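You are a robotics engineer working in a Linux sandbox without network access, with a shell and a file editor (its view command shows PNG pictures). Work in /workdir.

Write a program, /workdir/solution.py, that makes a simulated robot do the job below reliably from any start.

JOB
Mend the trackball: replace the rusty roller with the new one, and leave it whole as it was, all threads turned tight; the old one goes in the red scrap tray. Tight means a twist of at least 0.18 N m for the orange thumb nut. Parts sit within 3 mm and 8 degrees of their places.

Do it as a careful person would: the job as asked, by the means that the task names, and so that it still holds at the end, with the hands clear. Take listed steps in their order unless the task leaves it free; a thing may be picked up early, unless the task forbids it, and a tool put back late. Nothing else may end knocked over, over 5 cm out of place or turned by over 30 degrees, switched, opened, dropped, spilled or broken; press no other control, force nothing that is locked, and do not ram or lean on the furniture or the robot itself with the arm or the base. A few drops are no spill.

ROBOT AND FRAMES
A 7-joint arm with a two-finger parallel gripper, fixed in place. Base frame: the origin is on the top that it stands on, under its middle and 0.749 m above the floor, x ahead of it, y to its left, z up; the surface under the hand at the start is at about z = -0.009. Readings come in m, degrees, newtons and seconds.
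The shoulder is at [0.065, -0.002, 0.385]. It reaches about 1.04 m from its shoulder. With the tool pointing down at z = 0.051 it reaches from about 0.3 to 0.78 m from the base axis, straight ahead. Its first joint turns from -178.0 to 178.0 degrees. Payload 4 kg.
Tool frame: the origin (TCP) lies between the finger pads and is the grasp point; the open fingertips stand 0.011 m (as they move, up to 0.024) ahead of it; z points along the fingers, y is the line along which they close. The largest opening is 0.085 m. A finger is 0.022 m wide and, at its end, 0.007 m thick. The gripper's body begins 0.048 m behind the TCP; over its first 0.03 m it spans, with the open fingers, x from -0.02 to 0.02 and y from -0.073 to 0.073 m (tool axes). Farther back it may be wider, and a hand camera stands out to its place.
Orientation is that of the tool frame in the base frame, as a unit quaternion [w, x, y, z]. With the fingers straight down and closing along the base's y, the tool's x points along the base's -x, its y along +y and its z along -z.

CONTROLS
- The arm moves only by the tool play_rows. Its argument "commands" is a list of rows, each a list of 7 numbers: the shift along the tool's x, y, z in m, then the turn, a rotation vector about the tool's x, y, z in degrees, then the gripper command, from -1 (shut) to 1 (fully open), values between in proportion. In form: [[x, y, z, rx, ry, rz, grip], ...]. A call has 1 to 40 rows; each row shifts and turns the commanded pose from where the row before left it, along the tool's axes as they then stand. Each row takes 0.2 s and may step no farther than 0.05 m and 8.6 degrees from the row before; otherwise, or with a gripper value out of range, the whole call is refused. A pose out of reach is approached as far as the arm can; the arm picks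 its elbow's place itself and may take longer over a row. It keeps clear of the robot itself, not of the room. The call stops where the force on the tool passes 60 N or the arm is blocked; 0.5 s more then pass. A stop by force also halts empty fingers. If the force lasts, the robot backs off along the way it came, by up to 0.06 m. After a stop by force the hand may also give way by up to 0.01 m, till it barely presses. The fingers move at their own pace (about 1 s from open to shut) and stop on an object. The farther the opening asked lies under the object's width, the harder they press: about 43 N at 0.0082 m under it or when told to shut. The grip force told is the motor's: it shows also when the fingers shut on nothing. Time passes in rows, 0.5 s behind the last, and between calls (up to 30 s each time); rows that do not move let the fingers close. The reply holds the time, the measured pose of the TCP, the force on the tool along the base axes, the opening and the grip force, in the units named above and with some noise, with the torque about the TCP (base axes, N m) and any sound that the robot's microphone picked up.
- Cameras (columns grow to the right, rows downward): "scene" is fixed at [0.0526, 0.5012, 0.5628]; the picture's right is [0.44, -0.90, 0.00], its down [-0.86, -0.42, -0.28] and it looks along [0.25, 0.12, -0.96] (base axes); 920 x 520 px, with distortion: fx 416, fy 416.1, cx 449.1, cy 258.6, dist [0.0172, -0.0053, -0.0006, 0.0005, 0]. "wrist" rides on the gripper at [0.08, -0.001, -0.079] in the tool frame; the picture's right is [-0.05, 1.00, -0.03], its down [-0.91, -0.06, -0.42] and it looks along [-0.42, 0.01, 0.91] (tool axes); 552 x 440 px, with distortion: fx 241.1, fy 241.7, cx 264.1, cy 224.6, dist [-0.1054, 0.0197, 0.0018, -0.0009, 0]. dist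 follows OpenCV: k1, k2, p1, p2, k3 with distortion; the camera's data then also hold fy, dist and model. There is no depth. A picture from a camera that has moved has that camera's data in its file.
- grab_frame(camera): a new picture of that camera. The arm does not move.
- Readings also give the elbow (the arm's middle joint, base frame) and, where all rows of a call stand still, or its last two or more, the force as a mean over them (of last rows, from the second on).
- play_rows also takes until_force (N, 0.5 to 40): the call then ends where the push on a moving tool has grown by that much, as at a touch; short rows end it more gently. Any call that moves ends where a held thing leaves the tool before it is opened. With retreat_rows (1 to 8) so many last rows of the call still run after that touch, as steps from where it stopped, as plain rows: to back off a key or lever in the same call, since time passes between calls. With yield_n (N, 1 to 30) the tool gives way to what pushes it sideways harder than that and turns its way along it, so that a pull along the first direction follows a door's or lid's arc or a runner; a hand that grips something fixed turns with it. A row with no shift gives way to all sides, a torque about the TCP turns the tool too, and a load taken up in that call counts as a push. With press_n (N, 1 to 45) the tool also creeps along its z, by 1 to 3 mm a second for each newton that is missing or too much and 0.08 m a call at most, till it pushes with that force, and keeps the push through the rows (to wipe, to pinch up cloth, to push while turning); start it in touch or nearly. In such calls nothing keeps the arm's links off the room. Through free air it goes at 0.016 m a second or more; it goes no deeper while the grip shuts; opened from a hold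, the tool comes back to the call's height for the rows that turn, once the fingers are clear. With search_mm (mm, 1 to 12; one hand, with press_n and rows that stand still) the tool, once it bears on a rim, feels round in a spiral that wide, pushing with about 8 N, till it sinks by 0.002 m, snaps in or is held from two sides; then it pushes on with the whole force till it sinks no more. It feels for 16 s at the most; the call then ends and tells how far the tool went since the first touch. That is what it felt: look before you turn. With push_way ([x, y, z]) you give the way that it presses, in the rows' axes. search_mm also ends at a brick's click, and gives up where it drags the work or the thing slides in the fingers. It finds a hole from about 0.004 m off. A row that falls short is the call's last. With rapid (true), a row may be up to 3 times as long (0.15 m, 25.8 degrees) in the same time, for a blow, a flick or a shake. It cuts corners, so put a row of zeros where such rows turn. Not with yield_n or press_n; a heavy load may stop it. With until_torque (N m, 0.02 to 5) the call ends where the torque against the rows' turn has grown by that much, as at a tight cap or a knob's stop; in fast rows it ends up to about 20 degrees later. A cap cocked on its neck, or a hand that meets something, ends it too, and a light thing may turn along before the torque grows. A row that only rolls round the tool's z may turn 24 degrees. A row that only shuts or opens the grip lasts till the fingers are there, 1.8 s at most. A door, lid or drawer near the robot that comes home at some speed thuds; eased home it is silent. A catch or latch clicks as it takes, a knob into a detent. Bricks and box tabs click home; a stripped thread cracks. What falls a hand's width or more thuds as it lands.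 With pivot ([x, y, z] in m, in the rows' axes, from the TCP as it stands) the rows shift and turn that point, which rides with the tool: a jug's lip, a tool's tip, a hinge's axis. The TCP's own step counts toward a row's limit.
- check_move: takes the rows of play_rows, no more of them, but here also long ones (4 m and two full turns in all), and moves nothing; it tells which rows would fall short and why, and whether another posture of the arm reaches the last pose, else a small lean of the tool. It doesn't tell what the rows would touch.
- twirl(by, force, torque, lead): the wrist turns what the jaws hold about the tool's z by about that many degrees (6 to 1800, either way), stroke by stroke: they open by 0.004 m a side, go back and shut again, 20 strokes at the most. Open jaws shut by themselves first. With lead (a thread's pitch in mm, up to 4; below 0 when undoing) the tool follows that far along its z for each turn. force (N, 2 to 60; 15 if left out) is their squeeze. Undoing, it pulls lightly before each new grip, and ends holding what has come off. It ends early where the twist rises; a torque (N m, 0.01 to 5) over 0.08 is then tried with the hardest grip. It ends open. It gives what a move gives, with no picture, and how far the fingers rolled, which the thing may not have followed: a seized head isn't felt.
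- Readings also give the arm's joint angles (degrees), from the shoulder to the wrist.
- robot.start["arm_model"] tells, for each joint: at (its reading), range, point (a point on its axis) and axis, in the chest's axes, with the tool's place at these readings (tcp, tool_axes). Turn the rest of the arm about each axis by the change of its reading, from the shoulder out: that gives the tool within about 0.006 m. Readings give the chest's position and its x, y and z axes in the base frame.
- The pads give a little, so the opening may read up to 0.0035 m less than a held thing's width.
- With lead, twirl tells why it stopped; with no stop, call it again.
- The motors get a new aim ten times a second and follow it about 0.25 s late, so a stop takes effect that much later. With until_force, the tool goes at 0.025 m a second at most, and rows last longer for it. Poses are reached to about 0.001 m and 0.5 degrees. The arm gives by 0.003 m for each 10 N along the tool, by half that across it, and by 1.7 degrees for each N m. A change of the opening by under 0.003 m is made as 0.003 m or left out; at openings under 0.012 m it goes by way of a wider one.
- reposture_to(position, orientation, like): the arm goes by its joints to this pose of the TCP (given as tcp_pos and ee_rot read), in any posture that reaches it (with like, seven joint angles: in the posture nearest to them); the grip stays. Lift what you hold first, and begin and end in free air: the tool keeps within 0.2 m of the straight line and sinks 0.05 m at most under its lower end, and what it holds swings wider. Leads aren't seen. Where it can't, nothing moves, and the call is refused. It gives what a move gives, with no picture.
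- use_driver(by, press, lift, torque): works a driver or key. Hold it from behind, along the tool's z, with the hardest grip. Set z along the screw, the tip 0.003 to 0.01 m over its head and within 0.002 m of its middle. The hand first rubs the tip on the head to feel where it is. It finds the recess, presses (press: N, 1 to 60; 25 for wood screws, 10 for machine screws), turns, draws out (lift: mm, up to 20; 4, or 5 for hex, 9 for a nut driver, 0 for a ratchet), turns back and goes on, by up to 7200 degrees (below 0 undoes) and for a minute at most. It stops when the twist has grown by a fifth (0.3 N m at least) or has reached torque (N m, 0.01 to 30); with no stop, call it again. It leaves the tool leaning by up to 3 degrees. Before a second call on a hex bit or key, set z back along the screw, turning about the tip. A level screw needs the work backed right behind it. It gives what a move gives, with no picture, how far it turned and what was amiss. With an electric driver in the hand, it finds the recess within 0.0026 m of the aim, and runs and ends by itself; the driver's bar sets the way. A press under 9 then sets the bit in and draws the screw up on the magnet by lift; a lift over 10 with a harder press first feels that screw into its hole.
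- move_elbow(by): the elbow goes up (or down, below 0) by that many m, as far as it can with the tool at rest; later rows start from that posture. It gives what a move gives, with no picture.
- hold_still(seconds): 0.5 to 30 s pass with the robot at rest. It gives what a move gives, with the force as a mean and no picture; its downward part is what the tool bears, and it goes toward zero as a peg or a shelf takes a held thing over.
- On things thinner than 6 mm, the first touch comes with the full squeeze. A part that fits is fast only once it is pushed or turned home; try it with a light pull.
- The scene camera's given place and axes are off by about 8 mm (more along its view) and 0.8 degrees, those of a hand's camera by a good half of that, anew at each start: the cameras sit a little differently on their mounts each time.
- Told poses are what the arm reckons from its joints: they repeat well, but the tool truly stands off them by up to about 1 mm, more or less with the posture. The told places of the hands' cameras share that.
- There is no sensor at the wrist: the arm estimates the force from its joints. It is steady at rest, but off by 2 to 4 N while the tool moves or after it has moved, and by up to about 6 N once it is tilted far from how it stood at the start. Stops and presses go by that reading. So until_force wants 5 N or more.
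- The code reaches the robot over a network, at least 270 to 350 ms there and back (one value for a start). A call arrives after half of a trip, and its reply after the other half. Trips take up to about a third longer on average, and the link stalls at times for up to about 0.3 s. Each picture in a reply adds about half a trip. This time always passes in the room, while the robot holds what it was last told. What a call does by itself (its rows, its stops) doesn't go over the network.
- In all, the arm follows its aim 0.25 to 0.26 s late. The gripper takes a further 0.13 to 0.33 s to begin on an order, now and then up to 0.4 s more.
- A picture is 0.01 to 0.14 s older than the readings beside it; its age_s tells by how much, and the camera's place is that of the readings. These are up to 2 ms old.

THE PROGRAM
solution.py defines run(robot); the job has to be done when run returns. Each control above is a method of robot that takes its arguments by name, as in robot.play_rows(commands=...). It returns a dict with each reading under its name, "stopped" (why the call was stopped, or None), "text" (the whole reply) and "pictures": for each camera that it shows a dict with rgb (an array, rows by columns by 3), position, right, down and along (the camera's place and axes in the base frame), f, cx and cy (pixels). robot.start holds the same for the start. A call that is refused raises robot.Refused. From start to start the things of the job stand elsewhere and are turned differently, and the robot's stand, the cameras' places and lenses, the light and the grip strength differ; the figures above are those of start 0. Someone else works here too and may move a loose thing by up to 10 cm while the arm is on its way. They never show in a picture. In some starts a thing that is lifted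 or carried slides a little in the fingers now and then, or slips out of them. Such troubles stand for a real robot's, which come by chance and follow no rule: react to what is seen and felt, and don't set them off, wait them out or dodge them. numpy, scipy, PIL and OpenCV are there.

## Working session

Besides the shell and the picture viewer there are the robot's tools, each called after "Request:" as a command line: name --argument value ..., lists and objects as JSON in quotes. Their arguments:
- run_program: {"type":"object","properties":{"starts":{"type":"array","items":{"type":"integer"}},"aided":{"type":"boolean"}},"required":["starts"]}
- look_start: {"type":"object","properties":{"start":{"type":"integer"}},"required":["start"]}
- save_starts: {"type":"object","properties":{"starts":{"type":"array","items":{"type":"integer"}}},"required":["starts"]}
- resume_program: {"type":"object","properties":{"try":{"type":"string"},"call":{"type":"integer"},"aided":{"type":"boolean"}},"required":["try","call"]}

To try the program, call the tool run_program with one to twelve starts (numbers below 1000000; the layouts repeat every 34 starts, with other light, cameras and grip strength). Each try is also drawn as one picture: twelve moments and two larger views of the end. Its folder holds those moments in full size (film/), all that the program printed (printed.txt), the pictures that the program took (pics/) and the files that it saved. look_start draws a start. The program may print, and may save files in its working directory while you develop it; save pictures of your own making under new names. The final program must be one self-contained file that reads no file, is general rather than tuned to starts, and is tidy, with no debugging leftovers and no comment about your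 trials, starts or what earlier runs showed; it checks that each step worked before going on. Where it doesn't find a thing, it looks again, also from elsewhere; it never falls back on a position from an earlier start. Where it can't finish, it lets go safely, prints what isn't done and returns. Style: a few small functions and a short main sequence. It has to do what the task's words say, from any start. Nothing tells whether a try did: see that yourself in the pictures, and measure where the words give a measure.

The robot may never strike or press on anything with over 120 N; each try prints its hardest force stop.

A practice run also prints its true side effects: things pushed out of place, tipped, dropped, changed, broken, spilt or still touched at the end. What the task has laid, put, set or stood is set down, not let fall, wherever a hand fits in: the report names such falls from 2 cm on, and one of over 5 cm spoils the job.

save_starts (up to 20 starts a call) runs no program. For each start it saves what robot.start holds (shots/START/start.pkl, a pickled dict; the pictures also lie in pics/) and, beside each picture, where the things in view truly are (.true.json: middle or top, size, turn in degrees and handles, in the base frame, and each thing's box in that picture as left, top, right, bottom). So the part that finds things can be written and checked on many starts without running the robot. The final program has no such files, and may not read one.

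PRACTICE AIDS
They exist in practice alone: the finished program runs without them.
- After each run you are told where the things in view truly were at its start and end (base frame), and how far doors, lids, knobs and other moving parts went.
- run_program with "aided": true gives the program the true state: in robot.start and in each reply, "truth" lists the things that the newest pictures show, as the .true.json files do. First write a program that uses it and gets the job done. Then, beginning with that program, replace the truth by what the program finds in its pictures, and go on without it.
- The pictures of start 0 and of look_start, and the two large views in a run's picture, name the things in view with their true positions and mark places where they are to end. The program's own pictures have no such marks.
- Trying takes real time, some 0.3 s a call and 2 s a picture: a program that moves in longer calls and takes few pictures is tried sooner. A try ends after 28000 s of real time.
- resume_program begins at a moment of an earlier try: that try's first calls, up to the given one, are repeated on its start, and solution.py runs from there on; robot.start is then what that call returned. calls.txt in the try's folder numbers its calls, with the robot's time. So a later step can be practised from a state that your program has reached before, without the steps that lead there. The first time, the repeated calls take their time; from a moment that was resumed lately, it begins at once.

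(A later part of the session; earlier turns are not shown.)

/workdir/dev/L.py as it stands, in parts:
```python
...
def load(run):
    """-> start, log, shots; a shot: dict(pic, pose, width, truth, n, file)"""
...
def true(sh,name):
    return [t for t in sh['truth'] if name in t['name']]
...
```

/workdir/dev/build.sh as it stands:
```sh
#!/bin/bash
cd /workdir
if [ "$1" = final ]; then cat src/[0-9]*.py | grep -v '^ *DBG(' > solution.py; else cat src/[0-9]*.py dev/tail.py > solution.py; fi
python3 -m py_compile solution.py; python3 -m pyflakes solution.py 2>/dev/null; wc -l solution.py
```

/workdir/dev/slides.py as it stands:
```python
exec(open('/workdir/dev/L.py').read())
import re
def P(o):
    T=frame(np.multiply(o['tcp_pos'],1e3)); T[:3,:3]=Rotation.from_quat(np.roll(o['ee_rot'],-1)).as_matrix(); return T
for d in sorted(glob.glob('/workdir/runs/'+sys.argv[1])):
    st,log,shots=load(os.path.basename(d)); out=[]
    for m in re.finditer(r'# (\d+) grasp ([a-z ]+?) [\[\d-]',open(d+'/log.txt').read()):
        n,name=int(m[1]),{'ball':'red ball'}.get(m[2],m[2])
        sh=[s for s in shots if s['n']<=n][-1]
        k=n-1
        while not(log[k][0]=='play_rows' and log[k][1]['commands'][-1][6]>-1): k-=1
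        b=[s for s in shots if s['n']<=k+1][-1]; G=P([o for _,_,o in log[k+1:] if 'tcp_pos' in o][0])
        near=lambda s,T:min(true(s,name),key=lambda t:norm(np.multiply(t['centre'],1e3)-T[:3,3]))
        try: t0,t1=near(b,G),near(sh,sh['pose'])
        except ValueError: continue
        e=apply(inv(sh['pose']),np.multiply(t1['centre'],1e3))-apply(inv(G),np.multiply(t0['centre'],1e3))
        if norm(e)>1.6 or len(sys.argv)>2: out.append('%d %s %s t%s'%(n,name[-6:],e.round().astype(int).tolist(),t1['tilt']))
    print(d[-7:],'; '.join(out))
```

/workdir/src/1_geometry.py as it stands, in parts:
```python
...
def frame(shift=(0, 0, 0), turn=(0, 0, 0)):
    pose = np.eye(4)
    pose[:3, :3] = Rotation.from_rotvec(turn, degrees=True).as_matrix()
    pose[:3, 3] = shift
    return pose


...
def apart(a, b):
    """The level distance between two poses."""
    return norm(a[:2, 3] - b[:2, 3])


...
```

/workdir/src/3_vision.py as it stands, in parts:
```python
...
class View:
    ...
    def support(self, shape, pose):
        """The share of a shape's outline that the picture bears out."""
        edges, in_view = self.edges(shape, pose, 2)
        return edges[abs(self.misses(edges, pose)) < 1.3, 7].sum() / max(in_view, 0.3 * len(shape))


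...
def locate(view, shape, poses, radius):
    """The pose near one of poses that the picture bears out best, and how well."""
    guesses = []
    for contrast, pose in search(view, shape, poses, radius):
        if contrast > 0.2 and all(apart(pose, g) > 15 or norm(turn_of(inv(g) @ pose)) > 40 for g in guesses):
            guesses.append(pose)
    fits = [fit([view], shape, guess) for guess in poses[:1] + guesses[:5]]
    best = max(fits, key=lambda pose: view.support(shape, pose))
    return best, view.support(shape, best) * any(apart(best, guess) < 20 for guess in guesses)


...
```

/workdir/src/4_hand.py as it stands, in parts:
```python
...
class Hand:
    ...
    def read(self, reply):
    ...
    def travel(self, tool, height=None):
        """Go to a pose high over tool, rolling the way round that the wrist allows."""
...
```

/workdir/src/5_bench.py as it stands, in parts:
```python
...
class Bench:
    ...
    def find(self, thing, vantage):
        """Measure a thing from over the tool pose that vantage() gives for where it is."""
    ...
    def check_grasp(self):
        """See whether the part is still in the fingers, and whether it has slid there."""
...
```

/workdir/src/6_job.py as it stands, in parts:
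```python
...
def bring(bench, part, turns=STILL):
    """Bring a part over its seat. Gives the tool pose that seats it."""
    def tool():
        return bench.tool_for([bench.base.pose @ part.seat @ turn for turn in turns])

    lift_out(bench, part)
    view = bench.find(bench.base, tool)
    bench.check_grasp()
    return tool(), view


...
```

```bash
cd /workdir && grep '  #' runs/018_start8/log.txt | grep -v handiest | cut -c1-170 | head -90
```

```text
  # 0 STEP survey 
  # 1 seek trackball 0.61 0.89 147 at [331.2, 276.5, 63.4] y31 err [2.2, -2.5, 31.4] dy-0 tilt0
  # 3 seek trackball 0.46 0.82 143 at [324.3, 279.6, 61.7] y31 err [-4.7, 0.6, 29.7] dy-0 tilt0
  # 18 survey [328.2 279.4  56.8] 1.003 [ 0.9  4.4 -3.4] [ 0.11  0.44 -0.37] [0.97, 0.96, 0.97, 0.96, 0.91, 0.91] 
  # 18 seek scrap tray 0.86 0.9 132 at [569.1, 558.0, 9.9] y31
  # 18 seek spares tray 0.85 0.86 147 at [174.4, 145.7, -0.7] y49 err [-0.6, -0.3, -6.7] dy-0 tilt0
  # 18 spot_for 41 [370. 494.] 
  # 18 spot_for 44 [462. 330.] 
  # 18 spot_for 43 [494. 394.] 
  # 18 spot_for 41 [250. 390.] 
  # 18 STEP take_off thumb nut 
  # 21 spot thumb nut 0.98 at [278.0, 248.9, 64.5] y30 err [-1.0, -1.1, 0.5] dy-1 tilt0
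  # 48 grasp thumb nut [ 0.  -0.   1.2] [-0.  0. -0.] 0.18 0.42 at [493.0, 395.3, 129.9] y30 err [-2.0, 0.3, -0.1] dy117 tilt0
  # 52 lower thumb nut [0.7 0.4 3. ] 
  # 54 STEP take_off thumb nut 
  # 58 spot thumb nut 0.95 at [379.1, 306.1, 64.5] y30 err [-1.9, -0.9, 0.5] dy1 tilt0
  # 85 grasp thumb nut [ 0.  -0.   1.8] [ 0.  0. -0.] 0.1 0.54 at [249.0, 390.2, 129.2] y60 err [-1.0, -0.8, -0.8] dy117 tilt0
  # 87 lower thumb nut [-0.2 -0.1  1.2] 
  # 89 STEP take_off cover 
  # 93 spot cover 0.92 at [326.0, 278.4, 62.6] y29 err [-1.0, -0.6, -0.4] dy1 tilt0
  # 100 grasp cover [ 0.4 -0.1  0.2] [-0.7 -0.   0.3] 0.57 0.85 at [368.6, 494.6, 123.7] y0 err [-1.4, -0.4, -0.3] dy0 tilt0
  # 103 lower cover [-0.   0.8 -0.3] 
  # 105 STEP look_inside 
  # 107 spot trackball 0.8 at [327.5, 278.1, 2.5] y29 err [-0.5, 0.1, -29.5] dy1 tilt0
  # 107 STEP take_off ball 
  # 110 spot ball 0.98 at [326.7, 278.3, 48.2] y26 err [-1.3, 0.3, 0.2] dy-2 tilt2
  # 117 grasp ball [-0.   0.   0.5] [-0. -0. -0.] 0.79 0.81 at [369.5, 494.0, 132.4] y60 err [-1.5, 0.0, -1.6] dy-3 tilt1
  # 119 lower ball [ 0.6  0.4 -0.3] 
  # 121 STEP rusty_seat 
  # 123 spot trackball 0.8 at [327.4, 278.0, 2.5] y29 err [-0.6, -0.0, -29.5] dy1 tilt0
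  # 123 rust [0.85 0.02] 
  # 123 STEP take_off sensor 
  # 126 spot sensor 0.77 at [372.6, 269.7, 37.3] y28 err [-1.4, -0.3, 4.3] dy0 tilt0
  # 136 grasp sensor [-0.2 -0.   0.7] [-0. -0.  0.] 0.41 0.45 at [458.7, 326.6, 121.1] y45 err [-1.3, -0.4, 3.1] dy-0 tilt0
  # 138 lower sensor [ 0.4  0.8 -0.2] 
  # 140 STEP scrap rusty roller 
  # 144 spot rusty roller 0.78 at [345.1, 254.3, 26.3] y30 err [-0.9, 0.3, -0.7] dy2 tilt0
  # 151 spot scrap tray 0.84 at [571.9, 558.2, 9.9] y31 err [-0.1, 1.2, 0.9] dy-0 tilt0
  # 153 grasp rusty roller [0.  0.  0.4] [0. 0. 0.] 0.48 0.57 at [544.2, 568.6, 126.6] y91 err [-0.8, 0.6, -1.4] dy0 tilt10
  # 157 lower rusty roller [ 1.   1.1 -0.3] 
  # 159 STEP put_in new roller 
  # 163 spot new roller 0.64 at [208.1, 122.3, 14.5] y49 err [0.1, -0.7, 0.5] dy0 tilt0
  # 165 spot new roller 0.67 at [207.5, 122.3, 14.5] y49 err [-0.5, -0.7, 0.5] dy0 tilt0
  # 173 spot trackball 0.84 at [327.3, 278.2, 2.5] y29 err [-0.7, 0.2, -29.5] dy1 tilt0
  # 174 grasp new roller [0. 0. 0.] [0. 0. 0.] 0.16 0.16 at [344.2, 254.3, 128.0] y28 err [-1.8, -0.7, 0.0] dy0 tilt11
  # 176 lower new roller [ 0.1 -0.3  0.2] 
  # 183 touch new roller [-0.   0.2  0.2] 
  # 184 STEP plug_in sensor 
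  # 187 spot sensor 0.82 at [459.2, 327.5, 15.2] y45 err [-0.8, -0.5, 4.2] dy0 tilt0
  # 194 spot trackball 0.83 at [327.2, 277.9, 2.5] y29 err [-0.8, -0.1, -29.5] dy1 tilt0
  # 195 grasp sensor [ 0.  -0.   1.2] [ 0. -0.  0.] 0.37 0.56 at [373.1, 270.4, 121.3] y28 err [-0.9, -0.6, 3.3] dy0 tilt1
  # 197 lower sensor [0.6 0.3 7.7] 
  # 198 searched [-0.5 -0.4  0.1] 
  # 205 touch sensor [-0.1  0.5  0.1] 
  # 206 press 20 [0.  0.4 0. ] 
  # 207 press 35 [-0.2  0.3 -0.2] 
  # 208 press 45 [-0.1  0.2 -0.2] 
  # 209 STEP put_in ball 
  # 213 spot ball 0.97 at [370.9, 495.7, 23.1] y55 err [-1.1, 0.7, 0.1] dy-8 tilt1
  # 220 spot trackball 0.82 at [327.9, 278.2, 2.5] y29 err [-0.1, 0.2, -29.5] dy1 tilt0
  # 221 grasp ball [ 0.  -0.  -0.3] [ 0. -0. -0.] 0.76 0.82 at [326.2, 278.4, 133.2] y29 err [-0.8, 0.4, 0.2] dy-8 tilt2
  # 223 lower ball [0.1 0.1 0.5] 
  # 230 touch ball [ 0.7 -0.7  0.2] 
  # 231 STEP put_in cover 
  # 234 spot cover 0.98 at [368.6, 495.3, 4.3] y0 err [-1.4, -0.7, 0.3] dy0 tilt0
  # 241 spot trackball 0.0 at [327.6, 277.7, 2.5] y29 err [-0.4, -0.3, -29.5] dy1 tilt0
  # 242 spot trackball 0.47 at [330.3, 274.3, 2.5] y28 err [2.3, -3.7, -29.5] dy0 tilt0
  # 244 spot trackball 0.0 at [330.3, 273.6, 2.5] y29 err [2.3, -4.4, -29.5] dy1 tilt0
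  # 246 spot trackball 0.0 at [414.5, 105.9, 2.5] y-171 err [86.5, -172.1, -29.5] dy161 tilt0
  # 248 spot trackball 0.85 at [327.3, 278.3, 2.5] y29 err [-0.7, 0.3, -29.5] dy1 tilt0
  # 250 spot trackball 0.0 at [327.5, 277.9, 2.5] y29 err [-0.5, -0.1, -29.5] dy1 tilt0
  # 252 spot trackball 0.36 at [327.9, 277.1, 2.5] y29 err [-0.1, -0.9, -29.5] dy1 tilt0
  # 254 spot trackball 0.9 at [326.7, 278.4, 2.5] y29 err [-1.3, 0.4, -29.5] dy1 tilt0
  # 256 spot trackball 0.0 at [327.7, 277.9, 2.5] y29 err [-0.3, -0.1, -29.5] dy1 tilt0
  # 256 TROUBLE the trackball is nowhere to be seen 
  # 256 STEP put_in cover 
  # 259 spot trackball 0.0 at [327.7, 278.1, 2.5] y29 err [-0.3, 0.1, -29.5] dy1 tilt0
  # 260 spot trackball 0.48 at [330.2, 274.3, 2.5] y28 err [2.2, -3.7, -29.5] dy0 tilt0
  # 262 spot trackball 0.0 at [330.0, 274.0, 2.5] y29 err [2.0, -4.0, -29.5] dy1 tilt0
  # 264 spot trackball 0.0 at [410.1, 103.4, 2.5] y-169 err [82.1, -174.6, -29.5] dy163 tilt0
  # 266 spot trackball 0.84 at [327.2, 278.4, 2.5] y29 err [-0.8, 0.4, -29.5] dy1 tilt0
  # 268 spot trackball 0.0 at [327.7, 278.2, 2.5] y29 err [-0.3, 0.2, -29.5] dy1 tilt0
  # 270 spot trackball 0.37 at [327.8, 277.2, 2.5] y28 err [-0.2, -0.8, -29.5] dy0 tilt0
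  # 272 spot trackball 0.89 at [327.0, 278.9, 2.5] y28 err [-1.0, 0.9, -29.5] dy0 tilt0
  # 274 spot trackball 0.0 at [327.5, 278.0, 2.5] y29 err [-0.5, 0.0, -29.5] dy1 tilt0
  # 274 TROUBLE the trackball is nowhere to be seen 
  # 274 STEP put_in cover 
  # 277 spot trackball 0.0 at [327.9, 278.0, 2.5] y29 err [-0.1, -0.0, -29.5] dy1 tilt0
  # 278 spot trackball 0.47 at [330.4, 274.4, 2.5] y28 err [2.4, -3.6, -29.5] dy0 tilt0
  # 280 spot trackball 0.0 at [329.9, 274.1, 2.5] y29 err [1.9, -3.9, -29.5] dy1 tilt0
```

```bash
cd /workdir && for s in 1 2 7; do echo == $s; grep '  #' runs/018_start$s/log.txt | grep -E 'lower|touch|press|searched|rust |TROUBLE' | cut -c5-100 | tr '\n' ';'; echo; done; python3 dev/slides.py '018*'
```

```text
== 1
59 lower thumb nut [0.1 0.7 3.7] ;102 lower thumb nut [-0.8  0.4  2.5] ;119 lower cover [-0.  -0.4 -0.1] ;137 lower ball [ 0.4  0.9 -0.3] ;141 rust [0.87 0.  ] ;155 lower sensor [-0.6 -0.2 -0.1] ;175 lower rusty roller [-0.   0.8  0.1] ;195 lower new roller [-0.2 -0.2  0.2] ;202 touch new roller [0.8 0.2 0. ] ;218 lower sensor [-0.2  0.1  1.3] ;225 touch sensor [0.1 0.5 1.4] ;226 press 20 [-0.1  0.5  1. ] ;227 press 35 [-0.1 -0.1 -0.2] ;228 press 45 [-0.1  0.  -0.2] ;244 lower ball [-0.2  0.7  0.5] ;251 touch ball [-0.   0.1  0.1] ;277 TROUBLE the trackball is nowhere to be seen ;295 TROUBLE the trackball is nowhere to be seen ;313 TROUBLE the trackball is nowhere to be seen ;
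== 2
51 lower thumb nut [ 0.5 -0.   3.3] ;88 lower thumb nut [-0.1 -0.4  3.7] ;104 lower cover [ 1.2 -1.1  0. ] ;122 lower ball [ 0.7 -0.2 -0.3] ;126 rust [0.72 0.  ] ;139 lower sensor [ 0.3 -0.  -0.4] ;156 lower rusty roller [ 0.7 -0.5  0.4] ;176 lower new roller [0.4 0.1 0.3] ;183 touch new roller [ 0.2 -0.4  0.2] ;198 lower sensor [-0.2 -0.5  7. ] ;199 searched [-0.5  0.3  0.1] ;206 touch sensor [-0.6 -0.   0.4] ;207 press 20 [-0.5  0.1  0.2] ;208 press 35 [-0.5  0.2  0.1] ;209 press 45 [-0.5  0.3  0. ] ;225 lower ball [-0.  -0.4 -0. ] ;232 touch ball [ 0.2 -0.8  0.2] ;254 TROUBLE the trackball is nowhere to be seen ;270 TROUBLE the trackball is nowhere to be seen ;286 TROUBLE the trackball is nowhere to be seen ;
== 7
58 lower thumb nut [0.2 0.9 2.7] ;102 lower thumb nut [-0.5  0.3  4. ] ;117 lower cover [0.4 0.  0.5] ;133 lower ball [ 0.9  0.7 -0.3] ;137 rust [0.81 0.01] ;151 lower sensor [ 0.9  0.9 -0.4] ;169 lower rusty roller [-0.2 -0.  -0.2] ;192 lower new roller [ 0.4 -0.6  0.2] ;199 touch new roller [-0.3  0.9  0.4] ;213 lower sensor [0.  0.2 5.6] ;214 searched [-3.3 -1.3 -1.1] ;221 touch sensor [-0.3  0.8  1.4] ;222 press 20 [0.  0.8 1.1] ;223 press 35 [-0.1  0.7  0.9] ;224 press 45 [0.  0.4 0.2] ;240 lower ball [0.1 0.4 0.1] ;247 touch ball [-0.6 -0.1  0.4] ;269 TROUBLE the trackball is nowhere to be seen ;283 TROUBLE the trackball is nowhere to be seen ;299 TROUBLE the trackball is nowhere to be seen ;
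_start1 56 mb nut [1, 0, -7] t1; 100 mb nut [-2, -1, -7] t0
_start2 49 mb nut [0, 0, -5] t0; 86 mb nut [-1, 0, -6] t0; 222 d ball [-1, -1, -1] t0
_start7 56 mb nut [-1, 0, -6] t0; 99 mb nut [0, 0, -6] t0; 115 cover [-3, -1, 0] t0; 131 d ball [2, 1, -1] t1; 148 sensor [-2, 0, 0] t0
_start8 48 mb nut [0, 2, -5] t0; 85 mb nut [-1, 0, -5] t0
```

```bash
cd /workdir && grep -h 'heard' runs/018_start*/log.txt | cut -c1-200; sed -n '/STEP take_off thumb nut/,/STEP take_off cover/p' runs/018_start8/log.txt | head -42 | cut -c1-170; sed -n '/ lower sensor \[0.  0.2/,+16p' runs/018_start7/log.txt | cut -c1-330
```

```text
150 t413 play<tug<unplug<lift_out<take_off 3  [329.8, 377.9, 69.3] F [-0.44, 1.23, 0.99] T 0.05 w17.9 j [40, 52, -22, 102, 33, 32, 45] heard: pop
227 t566 play<press_home<plug_in<attempt 8 {'press_n': 35, 'yield_n': 2} [329.6, 378.6, 72.3] F [-3.29, -3.43, 32.97] T -0.07 w0.0 j [50, 50, -6, 103, 10, 28, -24] heard: snap
134 t359 play<tug<unplug<lift_out<take_off 3  [74.8, -416.3, 74.0] F [-0.13, 0.43, 0.03] T 0.01 w17.6 j [-104, 51, -26, 109, 42, 34, 2] heard: pop
199 t482 play<plug_in<attempt<mend 5 {'press_n': 8, 'search_mm': 3} [75.5, -417.3, 63.2] F [-0.56, 1.4, 4.91] T 0.08 w17.6 j [-97, 52, -20, 106, 36, 36, 5] the tool went since the first touch: [-0.000
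145 t426 play<tug<unplug<lift_out<take_off 3  [212.5, 579.9, 68.1] F [-0.77, -0.23, 0.02] T -0.14 w17.7 j [64, 65, -13, 65, 1, 55, -68] heard: pop
224 t590 play<press_home<plug_in<attempt 8 {'press_n': 45, 'yield_n': 2} [210.4, 578.6, 72.6] F [-0.09, -2.77, 42.89] T -0.16 w0.0 j [63, 64, -26, 72, 31, 51, -2] heard: snap
133 t354 play<tug<unplug<lift_out<take_off 3  [376.0, 270.8, 69.9] F [-0.74, -1.03, -1.81] T -0.08 w17.9 j [41, 46, 1, 117, 1, 13, -14] heard: pop
198 t475 play<plug_in<attempt<mend 5 {'press_n': 8, 'search_mm': 3} [377.1, 271.8, 59.7] F [-1.25, -1.65, 7.4] T 0.04 w17.9 j [40, 48, -1, 112, 3, 19, -15] the tool went since the first touch: [-0.000
  # 18 STEP take_off thumb nut 
19 t40 play<set_fingers<take<lift_out 1  [296.5, 306.4, 329.7] F [0.25, -0.02, 0.31] T -0.01 w60.5 j [77, 16, 32, 104, -10, 62, -84]
  # 19 handiest thumb nut 0 lean 0 roll -3 
20 t45 play<travel<find<take 21  [277.9, 249.5, 144.1] F [-0.4, -0.2, 0.9] T -0.08 w60.5 j [58, 31, 13, 128, -17, 23, 14]
21 look<look_past<find<take<lift_out<take_off {'camera': 'wrist'}
  # 21 spot thumb nut 0.98 at [278.0, 248.9, 64.5] y30 err [-1.0, -1.1, 0.5] dy-1 tilt0
  # 21 handiest thumb nut 0 lean 0 roll -4 
22 t48 play<travel<take<lift_out 5  [278.7, 249.0, 143.9] F [-1.01, -0.24, 0.79] T -0.07 w37.2 j [58, 31, 13, 128, -18, 23, 14]
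23 t49 play<settle<take<lift_out 3  [277.6, 248.4, 102.0] F [0.1, -1.2, 0.9] T 0.01 w37.2 j [55, 38, 8, 129, -20, 14, 16]
24 t51 play<feel<take<lift_out<take_off 4 {'until_force': 12} [277.9, 249.4, 83.3] F [-0.9, -0.9, 0.8] T 0.08 w37.2 j [53, 41, 6, 129, -21, 11, 16]
25 t52 play<set_fingers<take<lift_out 1  [277.9, 248.9, 83.6] F [-0.63, -1.18, 1.14] T -0.08 w24.4 j [53, 41, 6, 129, -21, 11, 17]
26 t57 play<regrip<unscrew<lift_out<take_off<attempt 8  [278.3, 248.9, 83.8] F [2.1, 0.1, 0.5] T 0.03 w24.4 j [76, 46, 39, 130, -71, 29, -50]
27 t60 play<unscrew<lift_out<take_off<attempt 11  [278.2, 249.1, 84.7] F [-1.6, -4.8, 2.9] T -0.02 w24.4 j [40, 42, -12, 128, 37, 13, 84]
28 t66 play<regrip<unscrew<lift_out<take_off<attempt 13  [278.7, 250.1, 83.6] F [0.2, -0.2, -0.1] T -0.09 w24.4 j [76, 46, 38, 130, -70, 29, -51]
29 t70 play<unscrew<lift_out<take_off<attempt 11  [279.1, 249.7, 84.6] F [1.4, -3.6, 2.6] T -0.14 w24.4 j [40, 42, -12, 128, 38, 13, 83]
30 t75 play<regrip<unscrew<lift_out<take_off<attempt 13  [278.8, 249.9, 84.4] F [1.5, 0.4, 0.3] T -0.14 w24.4 j [74, 46, 36, 130, -68, 27, -53]
31 t79 play<unscrew<lift_out<take_off<attempt 11  [279.6, 249.2, 85.0] F [0.4, -0.9, 2.0] T -0.19 w24.4 j [38, 42, -14, 128, 42, 14, 79]
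32 t84 play<regrip<unscrew<lift_out<take_off<attempt 13  [279.2, 249.5, 83.7] F [2.6, 0.7, 0.7] T -0.09 w24.4 j [73, 45, 33, 130, -68, 25, -53]
33 t87 play<unscrew<lift_out<take_off<attempt 11  [278.7, 249.4, 84.5] F [1.7, -2.6, 0.3] T -0.14 w24.4 j [38, 42, -14, 128, 42, 14, 79]
34 t93 play<regrip<unscrew<lift_out<take_off<attempt 13  [279.0, 249.4, 84.4] F [1.4, 0.1, 0.0] T -0.12 w24.4 j [73, 45, 34, 130, -67, 26, -54]
35 t96 play<unscrew<lift_out<take_off<attempt 11  [278.7, 249.1, 85.0] F [2.0, -3.0, 2.3] T -0.02 w24.4 j [38, 42, -14, 128, 42, 14, 79]
36 t102 play<regrip<unscrew<lift_out<take_off<attempt 13  [278.9, 249.2, 83.7] F [0.7, -0.3, -0.6] T -0.07 w24.4 j [72, 45, 34, 130, -68, 25, -53]
37 t105 play<unscrew<lift_out<take_off<attempt 11  [278.4, 249.2, 84.3] F [-0.7, -0.4, -1.4] T -0.04 w24.4 j [39, 42, -13, 128, 41, 14, 80]
38 t110 play<regrip<unscrew<lift_out<take_off<attempt 13  [278.5, 249.7, 83.9] F [2.0, 0.1, 0.2] T -0.08 w24.4 j [73, 45, 34, 130, -68, 26, -53]
39 t114 play<unscrew<lift_out<take_off<attempt 11  [279.0, 249.7, 84.6] F [1.8, -2.8, 4.9] T -0.04 w24.4 j [38, 42, -14, 128, 42, 14, 79]
40 t119 play<regrip<unscrew<lift_out<take_off<attempt 13  [279.0, 249.7, 84.5] F [0.8, -1.2, 0.4] T -0.02 w24.4 j [74, 46, 36, 130, -68, 27, -53]
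41 t123 play<unscrew<lift_out<take_off<attempt 11  [279.0, 248.9, 85.0] F [3.4, -0.8, 1.9] T -0.12 w24.4 j [38, 42, -14, 128, 43, 14, 78]
42 t128 play<regrip<unscrew<lift_out<take_off<attempt 13  [279.2, 249.6, 84.0] F [0.7, -1.1, -0.3] T -0.02 w24.4 j [69, 44, 29, 130, -63, 22, -58]
43 t132 play<unscrew<lift_out<take_off<attempt 11  [277.9, 249.9, 84.7] F [-0.2, -0.5, 2.7] T -0.03 w24.4 j [38, 42, -14, 129, 43, 14, 78]
44 t133 play<tug<unscrew<lift_out<take_off 3  [277.9, 249.1, 86.5] F [-1.24, -0.74, -0.86] T -0.32 w24.4 j [38, 42, -14, 129, 43, 14, 78]
45 t135 play<feel<unscrew<lift_out<take_off 5 {'until_force': 10} [278.2, 250.0, 100.7] F [-0.2, -1.5, -1.4] T -0.32 w24.4 j [35, 40, -18, 128, 42, 17, 80]
46 t137 play<lift_out<take_off<attempt 5  [278.6, 250.3, 116.3] F [-1.0, -1.4, -1.6] T -0.29 w24.4 j [33, 38, -22, 128, 40, 20, 81]
  # 46 handiest thumb nut 0 lean 0 roll 3 
47 t142 play<travel<set_down<take_off 25  [493.0, 395.3, 144.2] F [-0.79, -1.73, 0.11] T 0.03 w24.4 j [44, 53, 3, 74, -3, 54, 5]
48 look<check_grasp<set_down<take_off<attempt<mend {'camera': 'wrist'}
  # 48 grasp thumb nut [ 0.  -0.   1.2] [-0.  0. -0.] 0.18 0.42 at [493.0, 395.3, 129.9] y30 err [-2.0, 0.3, -0.1] dy117 tilt0
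49 t145 play<settle<lower<set_down 4  [494.3, 393.4, 30.9] F [0.2, -1.3, -0.4] T -0.05 w24.4 j [43, 63, 2, 75, -3, 42, 5]
50 t146 play<settle<lower<set_down 2  [493.6, 395.0, 31.4] F [0.3, -1.8, -0.3] T -0.13 w24.4 j [43, 63, 2, 75, -3, 41, 5]
51 t147 play<settle<lower<set_down 2  [493.1, 393.9, 31.4] F [0.6, -1.2, -0.3] T -0.05 w24.4 j [43, 63, 2, 75, -3, 42, 5]
52 t150 play<feel<lower<set_down<take_off 12 {'until_force': 7} [494.4, 394.5, 18.2] F [0.3, -1.6, 1.3] T 0.02 w24.4 j [43, 65, 2, 74, -3, 41, 5] stopped in row 11: the f
  # 52 lower thumb nut [0.7 0.4 3. ] 
53 t152 play<set_fingers<release<set_down 1  [494.4, 394.5, 18.1] F [0.3, -1.44, 1.06] T 0.01 w38.0 j [43, 65, 2, 74, -3, 41, 5]
  # 213 lower sensor [0.  0.2 5.6] 
214 t568 play<plug_in<attempt<mend 5 {'press_n': 8, 'search_mm': 3} [206.6, 576.9, 60.6] F [0.28, -0.89, 8.14] T -0.01 w17.7 j [73, 61, -6, 73, 8, 46, -78] the tool went since the first touch: [-0.0032, -0.0016, -0.0067] stopped in row 5: it sank and bears again, or is held from two sides; the commanded pose i
  # 214 searched [-3.3 -1.3 -1.1] 
215 t569 play<set_fingers<release<plug_in 1  [207.2, 575.9, 60.1] F [0.6, -0.5, 0.64] T 0.02 w30.0 j [73, 61, -6, 73, 8, 46, -78]
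216 t571 play<release<plug_in<attempt 3  [205.9, 577.1, 85.6] F [-0.4, 0.6, -0.4] T -0.1 w30.3 j [73, 59, -6, 73, 8, 48, -77]
  # 216 handiest sensor 6 lean 0 roll 18 
217 t572 play<rise<press_home<plug_in 3  [205.9, 577.4, 144.8] F [0.0, -0.1, 0.3] T -0.01 w30.3 j [72, 54, -7, 72, 7, 54, -77]
218 t574 play<set_fingers<press_home<plug_in 1  [206.0, 577.3, 144.3] F [0.02, -0.13, 0.19] T -0.02 w0.0 j [72, 54, -7, 72, 7, 54, -77]
219 t578 play<travel<press_home<plug_in 16  [210.8, 577.9, 145.1] F [-0.41, -0.02, 0.68] T -0.07 w0.0 j [62, 57, -28, 71, 27, 58, 1]
220 t579 play<settle<press_home<plug_in 3  [210.4, 577.4, 86.1] F [1.0, 0.8, 0.2] T -0.13 w0.0 j [62, 62, -27, 71, 30, 53, -1]
221 t582 play<feel<press_home<plug_in<attempt 10 {'until_force': 8} [210.1, 579.0, 73.8] F [0.9, -0.4, 0.9] T -0.03 w0.0 j [63, 64, -27, 71, 30, 52, -1] stopped in row 10: the force on the tool changed by as much as was asked; the commanded po
  # 221 touch sensor [-0.3  0.8  1.4] 
222 t584 play<press_home<plug_in<attempt 8 {'press_n': 20, 'yield_n': 2} [210.4, 579.0, 73.5] F [0.7, -3.59, 16.92] T -0.05 w0.0 j [62, 64, -27, 71, 30, 52, -1]
  # 222 press 20 [0.  0.8 1.1] 
223 t587 play<press_home<plug_in<attempt 8 {'press_n': 35, 'yield_n': 2} [210.3, 578.9, 73.3] F [0.36, -3.64, 32.49] T -0.13 w0.0 j [63, 63, -26, 72, 31, 51, -2]
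  # 223 press 35 [-0.1  0.7  0.9] 
224 t590 play<press_home<plug_in<attempt 8 {'press_n': 45, 'yield_n': 2} [210.4, 578.6, 72.6] F [-0.09, -2.77, 42.89] T -0.16 w0.0 j [63, 64, -26, 72, 31, 51, -2] heard: snap
```

```bash
cd /workdir && cat dev/ds.sh; dev/ds.sh 4 runs/018_start{8,7,2,1}/d*grasp_thumbnut.png runs/018_start{8,7,2,1}/d*grasp_newroller.png
```

```text
#!/bin/bash
# ds.sh cols glob...
cd /workdir; c=$1; shift; python3 - "$c" "$@" <<'P'
import sys,cv2,numpy as np,os
cols=int(sys.argv[1]); ims=[]
for f in [f for f in sys.argv[2:] if os.path.exists(f)]:
    i=cv2.imread(f); i=cv2.resize(i,(min(300,1800//cols),)*2,interpolation=cv2.INTER_AREA); l=f.split('start')[-1].replace('.png','').replace('/d',' ')
    cv2.putText(i,l,(3,13),0,.42,(0,0,0),3); cv2.putText(i,l,(3,13),0,.42,(255,255,255),1); ims.append(i)
while len(ims)%cols: ims.append(np.zeros_like(ims[0]))
cv2.imwrite('dev/m.png',np.vstack([np.hstack(ims[i:i+cols]) for i in range(0,len(ims),cols)]))
P
```

View /workdir/dev/m.png

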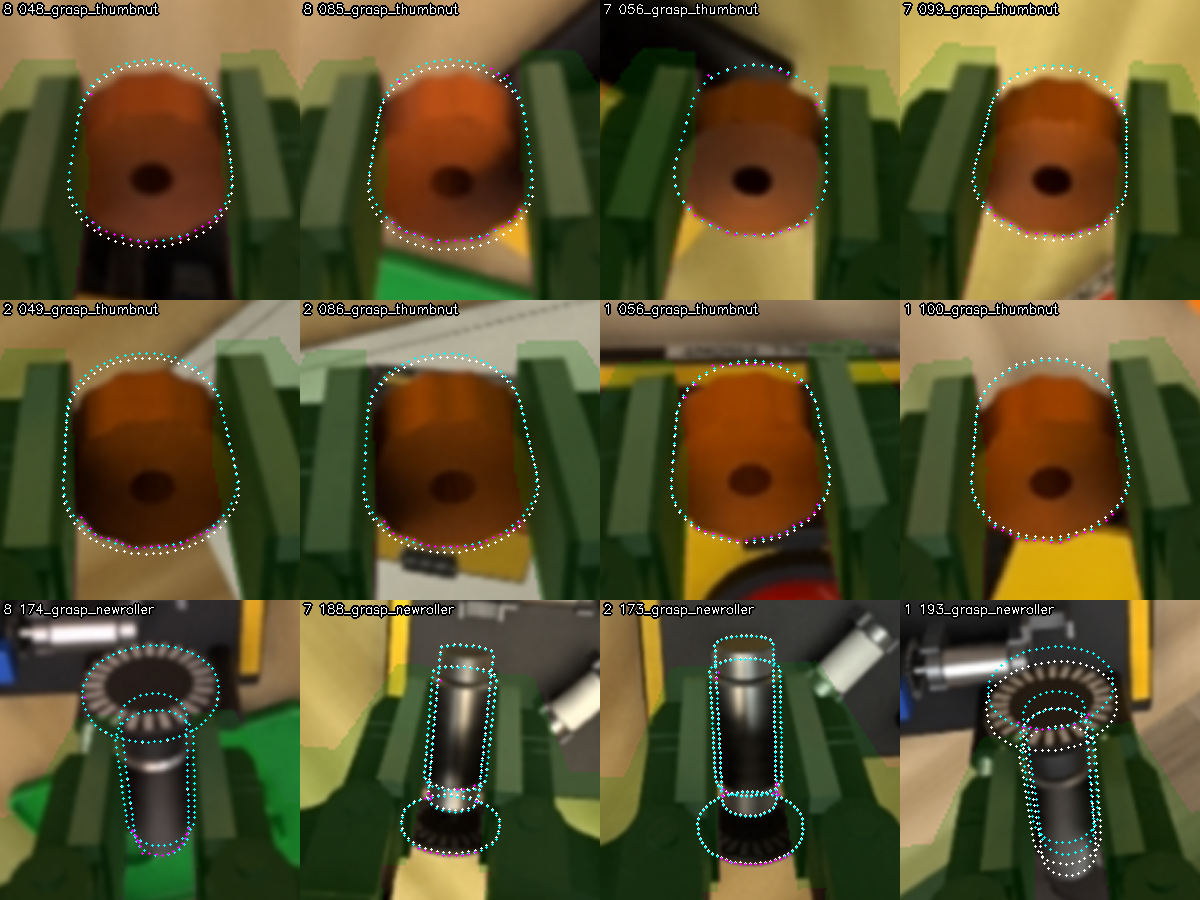

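```bash
cd /workdir && python3 - <<'E'
import json,glob
for s in (0,2,7):
    f=glob.glob(f'shots/{s}/**/*scene*.true.json',recursive=True)[0]
    d=json.load(open(f)); d=d if isinstance(d,list) else d.get('things',d)
    for t in d:
        if 'leaflet' in t['name'] or s==0 and ('base' in t['name'] or 'new' in t['name'] or 'nut' in t['name']): print(s,t)
E
ls runs/018_start8/film | head -30
```

```text
0 {'name': 'trackball base', 'centre': [0.123, 0.592, 0.03], 'size': [0.168, 0.156, 0.079], 'yaw': 120.0, 'tilt': 0, 'foot_top_z': [-0.009, 0.07], 'box': [350, 248, 475, 369]}
0 {'name': 'new roller', 'centre': [0.247, 0.204, 0.012], 'size': [0.049, 0.027, 0.027], 'yaw': 89.0, 'tilt': 0, 'foot_top_z': [-0.002, 0.025], 'box': [688, 328, 734, 358]}
0 {'name': 'orange thumb nut', 'centre': [0.154, 0.54, 0.064], 'size': [0.026, 0.026, 0.016], 'yaw': 120.0, 'tilt': 0, 'foot_top_z': [0.056, 0.072], 'box': [443, 281, 465, 305]}
0 {'name': 'orange thumb nut', 'centre': [0.092, 0.645, 0.064], 'size': [0.026, 0.026, 0.016], 'yaw': 120.0, 'tilt': 0, 'foot_top_z': [0.056, 0.072], 'box': [343, 290, 367, 313]}
0 {'name': 'trackball leaflet', 'centre': [-0.131, 0.516, 0.123], 'size': [0.42, 0.193, 0.265], 'yaw': 91.0, 'tilt': 0, 'foot_top_z': [-0.009, 0.256], 'box': [55, 371, 561, 523]}
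2 {'name': 'trackball leaflet', 'centre': [-0.16, -0.557, 0.132], 'size': [0.42, 0.193, 0.265], 'yaw': 104.0, 'tilt': 0, 'foot_top_z': [0.0, 0.265], 'box': [290, 82, 542, 377]}
7 {'name': 'trackball leaflet', 'centre': [0.464, 0.295, 0.127], 'size': [0.42, 0.193, 0.265], 'yaw': -131.0, 'tilt': 0, 'foot_top_z': [-0.005, 0.26], 'box': [-12, 45, 370, 367]}
00_0s.png
01_21s.png
02_57s.png
03_93s.png
04_128s.png
05_180s.png
06_233s.png
07_325s.png
08_410s.png
09_509s.png
10_658s.png
11_703s.png
```

View /workdir/runs/018_start8/film.png

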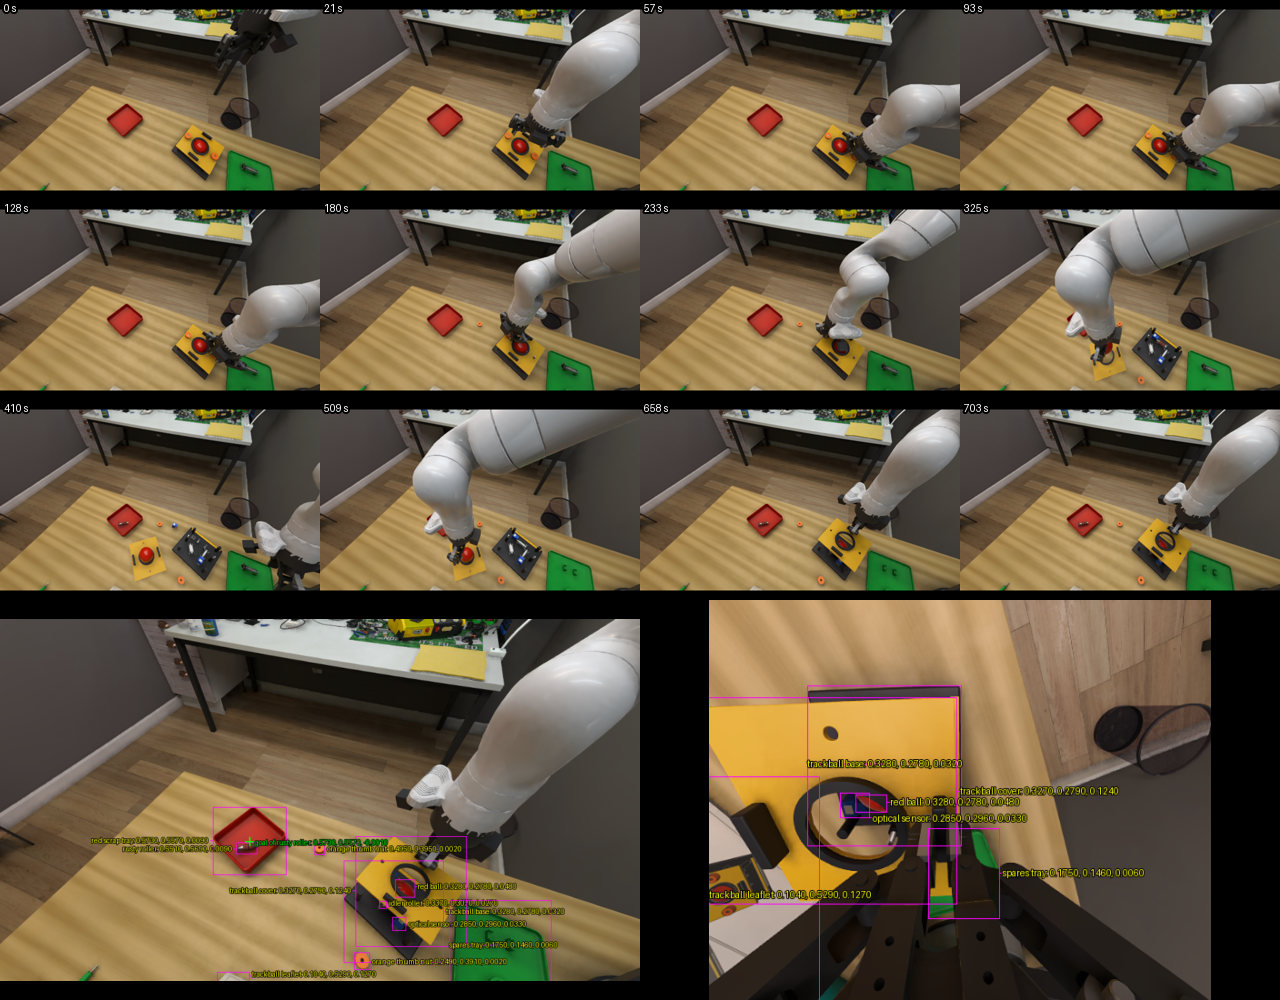

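```bash
cd /workdir && python3 - <<'E'
p='src/6_job.py'; s=open(p).read()
s=s.replace('''    view = bench.find(bench.base, tool)
''','''    overhang = bench.grasp[1, 3]
    view = bench.find(bench.base, lambda: tool() @ frame((-0.5 * abs(overhang), 1.5 * overhang, 0)))
''')
s=s.replace('''    bench.check_grasp()
    return tool(), view''','''    bench.check_grasp()
    bench.hand.travel(tool())
    return tool(), view''')
open(p,'w').write(s)
p='src/3_vision.py'; s=open(p).read()
s=s.replace('''    return best, view.support(shape, best) * any(apart(best, guess) < 20 for guess in guesses)''','''    stands_out = any(apart(best, guess) < 20 for guess in guesses)
    return best, view.support(shape, best) * (1 if stands_out else 0.65)''')
open(p,'w').write(s)
E
dev/build.sh
```

```text
1158 solution.py
```

Request:
run_program --starts '[4,21,29,30]' --aided true

```text
start 4: the program ran to its end; ended at 940 s after 364 calls; force stops 0; side effects: none; picture: runs/019_start4/film.png
truly, at the start (base frame, m): trackball base middle [0.548, 0.241, 0.031], turned -167.0 degrees; new roller middle [0.757, 0.38, 0.013], turned 168.0 degrees; red ball middle [0.548, 0.241, 0.047], turned -167.0 degrees; trackball cover middle [0.548, 0.241, 0.062], turned -167.0 degrees; optical sensor middle [0.585, 0.212, 0.032], turned -77.0 degrees; orange thumb nut middle [0.605, 0.254, 0.063], turned -167.0 degrees; orange thumb nut middle [0.491, 0.227, 0.063], turned -167.0 degrees; scrap top [0.173, 0.204, -0.003], turned -141.0 degrees; trackball leaflet middle [0.542, -0.038, 0.126], turned -171.0 degrees; red lead plug middle [0.322, -0.141, -0.001], turned -168.0 degrees; red lead plug middle [0.283, -0.149, -0.001], turned -168.0 degrees; red patch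 lead middle [0.332, -0.283, -0.005]; orange lead plug middle [0.259, -0.18, -0.001], turned 163.0 degrees; orange lead plug middle [0.244, -0.187, -0.001], turned 171.0 degrees
truly, at the end (base frame, m): trackball base middle [0.623, 0.29, 0.031], turned 72.0 degrees; red ball middle [0.623, 0.29, 0.047], turned 85.0 degrees; trackball cover middle [0.623, 0.29, 0.062], turned 72.0 degrees; orange thumb nut middle [0.604, 0.235, 0.063], turned 84.0 degrees; orange thumb nut middle [0.641, 0.346, 0.063], turned 80.0 degrees; rusty roller middle [0.175, 0.228, 0.007], turned -141.0 degrees; scrap top [0.173, 0.204, -0.003], turned -141.0 degrees; spares tray middle [0.794, 0.329, 0.004], turned 174.0 degrees; trackball leaflet middle [0.542, -0.038, 0.126], turned -171.0 degrees
calls 364 real 1197 cpu 12

start 21: the program ran to its end; ended at 1023 s after 407 calls; force stops 0; side effects: none; picture: runs/019_start21/film.png
truly, at the start (base frame, m): trackball base middle [0.34, 0.289, 0.028], turned 64.0 degrees; new roller middle [0.222, 0.084, 0.011], turned 23.0 degrees; red ball middle [0.34, 0.289, 0.044], turned 64.0 degrees; trackball cover middle [0.34, 0.289, 0.058], turned 64.0 degrees; orange thumb nut middle [0.316, 0.238, 0.059], turned 64.0 degrees; orange thumb nut middle [0.365, 0.34, 0.059], turned 64.0 degrees; scrap top [0.674, 0.427, -0.004], turned 22.0 degrees
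truly, at the end (base frame, m): trackball base middle [0.338, 0.289, 0.028], turned 64.0 degrees; red ball middle [0.338, 0.289, 0.044], turned 63.0 degrees; trackball cover middle [0.339, 0.289, 0.058], turned 64.0 degrees; orange thumb nut middle [0.363, 0.34, 0.059], turned -66.0 degrees; rusty roller middle [0.663, 0.419, 0.005], turned 49.0 degrees; scrap top [0.674, 0.427, -0.004], turned 22.0 degrees; trackball leaflet middle [0.261, 0.537, 0.124], turned 32.0 degrees; spares tray middle [0.203, 0.119, 0.002], turned 23.0 degrees; red scrap tray middle [0.674, 0.427, 0.006], turned 22.0 degrees
calls 407 real 1222 cpu 13

start 29: the program ran to its end; ended at 929 s after 359 calls; force stops 0; side effects: none; picture: runs/019_start29/film.png
truly, at the start (base frame, m): trackball base middle [0.446, 0.267, 0.03], turned -97.0 degrees; new roller middle [0.804, 0.374, 0.011], turned 154.0 degrees; red ball middle [0.446, 0.267, 0.047], turned -97.0 degrees; trackball cover middle [0.446, 0.267, 0.062], turned -97.0 degrees; orange thumb nut middle [0.454, 0.328, 0.063], turned -97.0 degrees; orange thumb nut middle [0.438, 0.207, 0.063], turned -97.0 degrees; scrap top [0.19, 0.265, -0.006], turned -178.0 degrees; red scrap tray middle [0.19, 0.265, 0.003], turned -178.0 degrees
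truly, at the end (base frame, m): trackball base middle [0.443, 0.268, 0.03], turned -108.0 degrees; red ball middle [0.443, 0.268, 0.047], turned -110.0 degrees; trackball cover middle [0.444, 0.269, 0.062], turned -108.0 degrees; orange thumb nut middle [0.462, 0.326, 0.063], turned -73.0 degrees; orange thumb nut middle [0.424, 0.21, 0.063], turned -52.0 degrees; rusty roller middle [0.209, 0.281, 0.005], turned -118.0 degrees; scrap top [0.19, 0.265, -0.006], turned -178.0 degrees; red scrap tray middle [0.19, 0.265, 0.003], turned -178.0 degrees; trackball leaflet middle [0.539, 0.003, 0.123], turned -171.0 degrees; spares tray middle [0.789, 0.335, 0.002], turned 154.0 degrees
calls 359 real 1054 cpu 12

start 30: the program ran to its end; ended at 1058 s after 385 calls; force stops 0; side effects: none; picture: runs/019_start30/film.png
truly, at the start (base frame, m): trackball base middle [0.044, -0.63, 0.038], turned 87.0 degrees; new roller middle [0.1, -0.83, 0.019], turned 79.0 degrees; red ball middle [0.044, -0.63, 0.055], turned 87.0 degrees; trackball cover middle [0.044, -0.63, 0.07], turned 87.0 degrees; orange thumb nut middle [0.04, -0.691, 0.071], turned 87.0 degrees; orange thumb nut middle [0.048, -0.568, 0.071], turned 87.0 degrees; scrap top [0.074, -0.255, 0.002], turned 94.0 degrees; red scrap tray middle [0.074, -0.255, 0.011], turned 94.0 degrees
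truly, at the end (base frame, m): trackball base middle [0.045, -0.629, 0.038], turned 84.0 degrees; red ball middle [0.045, -0.629, 0.054], turned 88.0 degrees; trackball cover middle [0.045, -0.63, 0.07], turned 84.0 degrees; orange thumb nut middle [0.039, -0.69, 0.071], turned -130.0 degrees; rusty roller middle [0.075, -0.271, 0.012], turned 94.0 degrees; scrap top [0.074, -0.255, 0.002], turned 94.0 degrees; spares tray middle [0.057, -0.826, 0.01], turned 79.0 degrees; trackball leaflet middle [-0.203, -0.517, 0.131], turned 84.0 degrees
calls 385 real 1292 cpu 12
```

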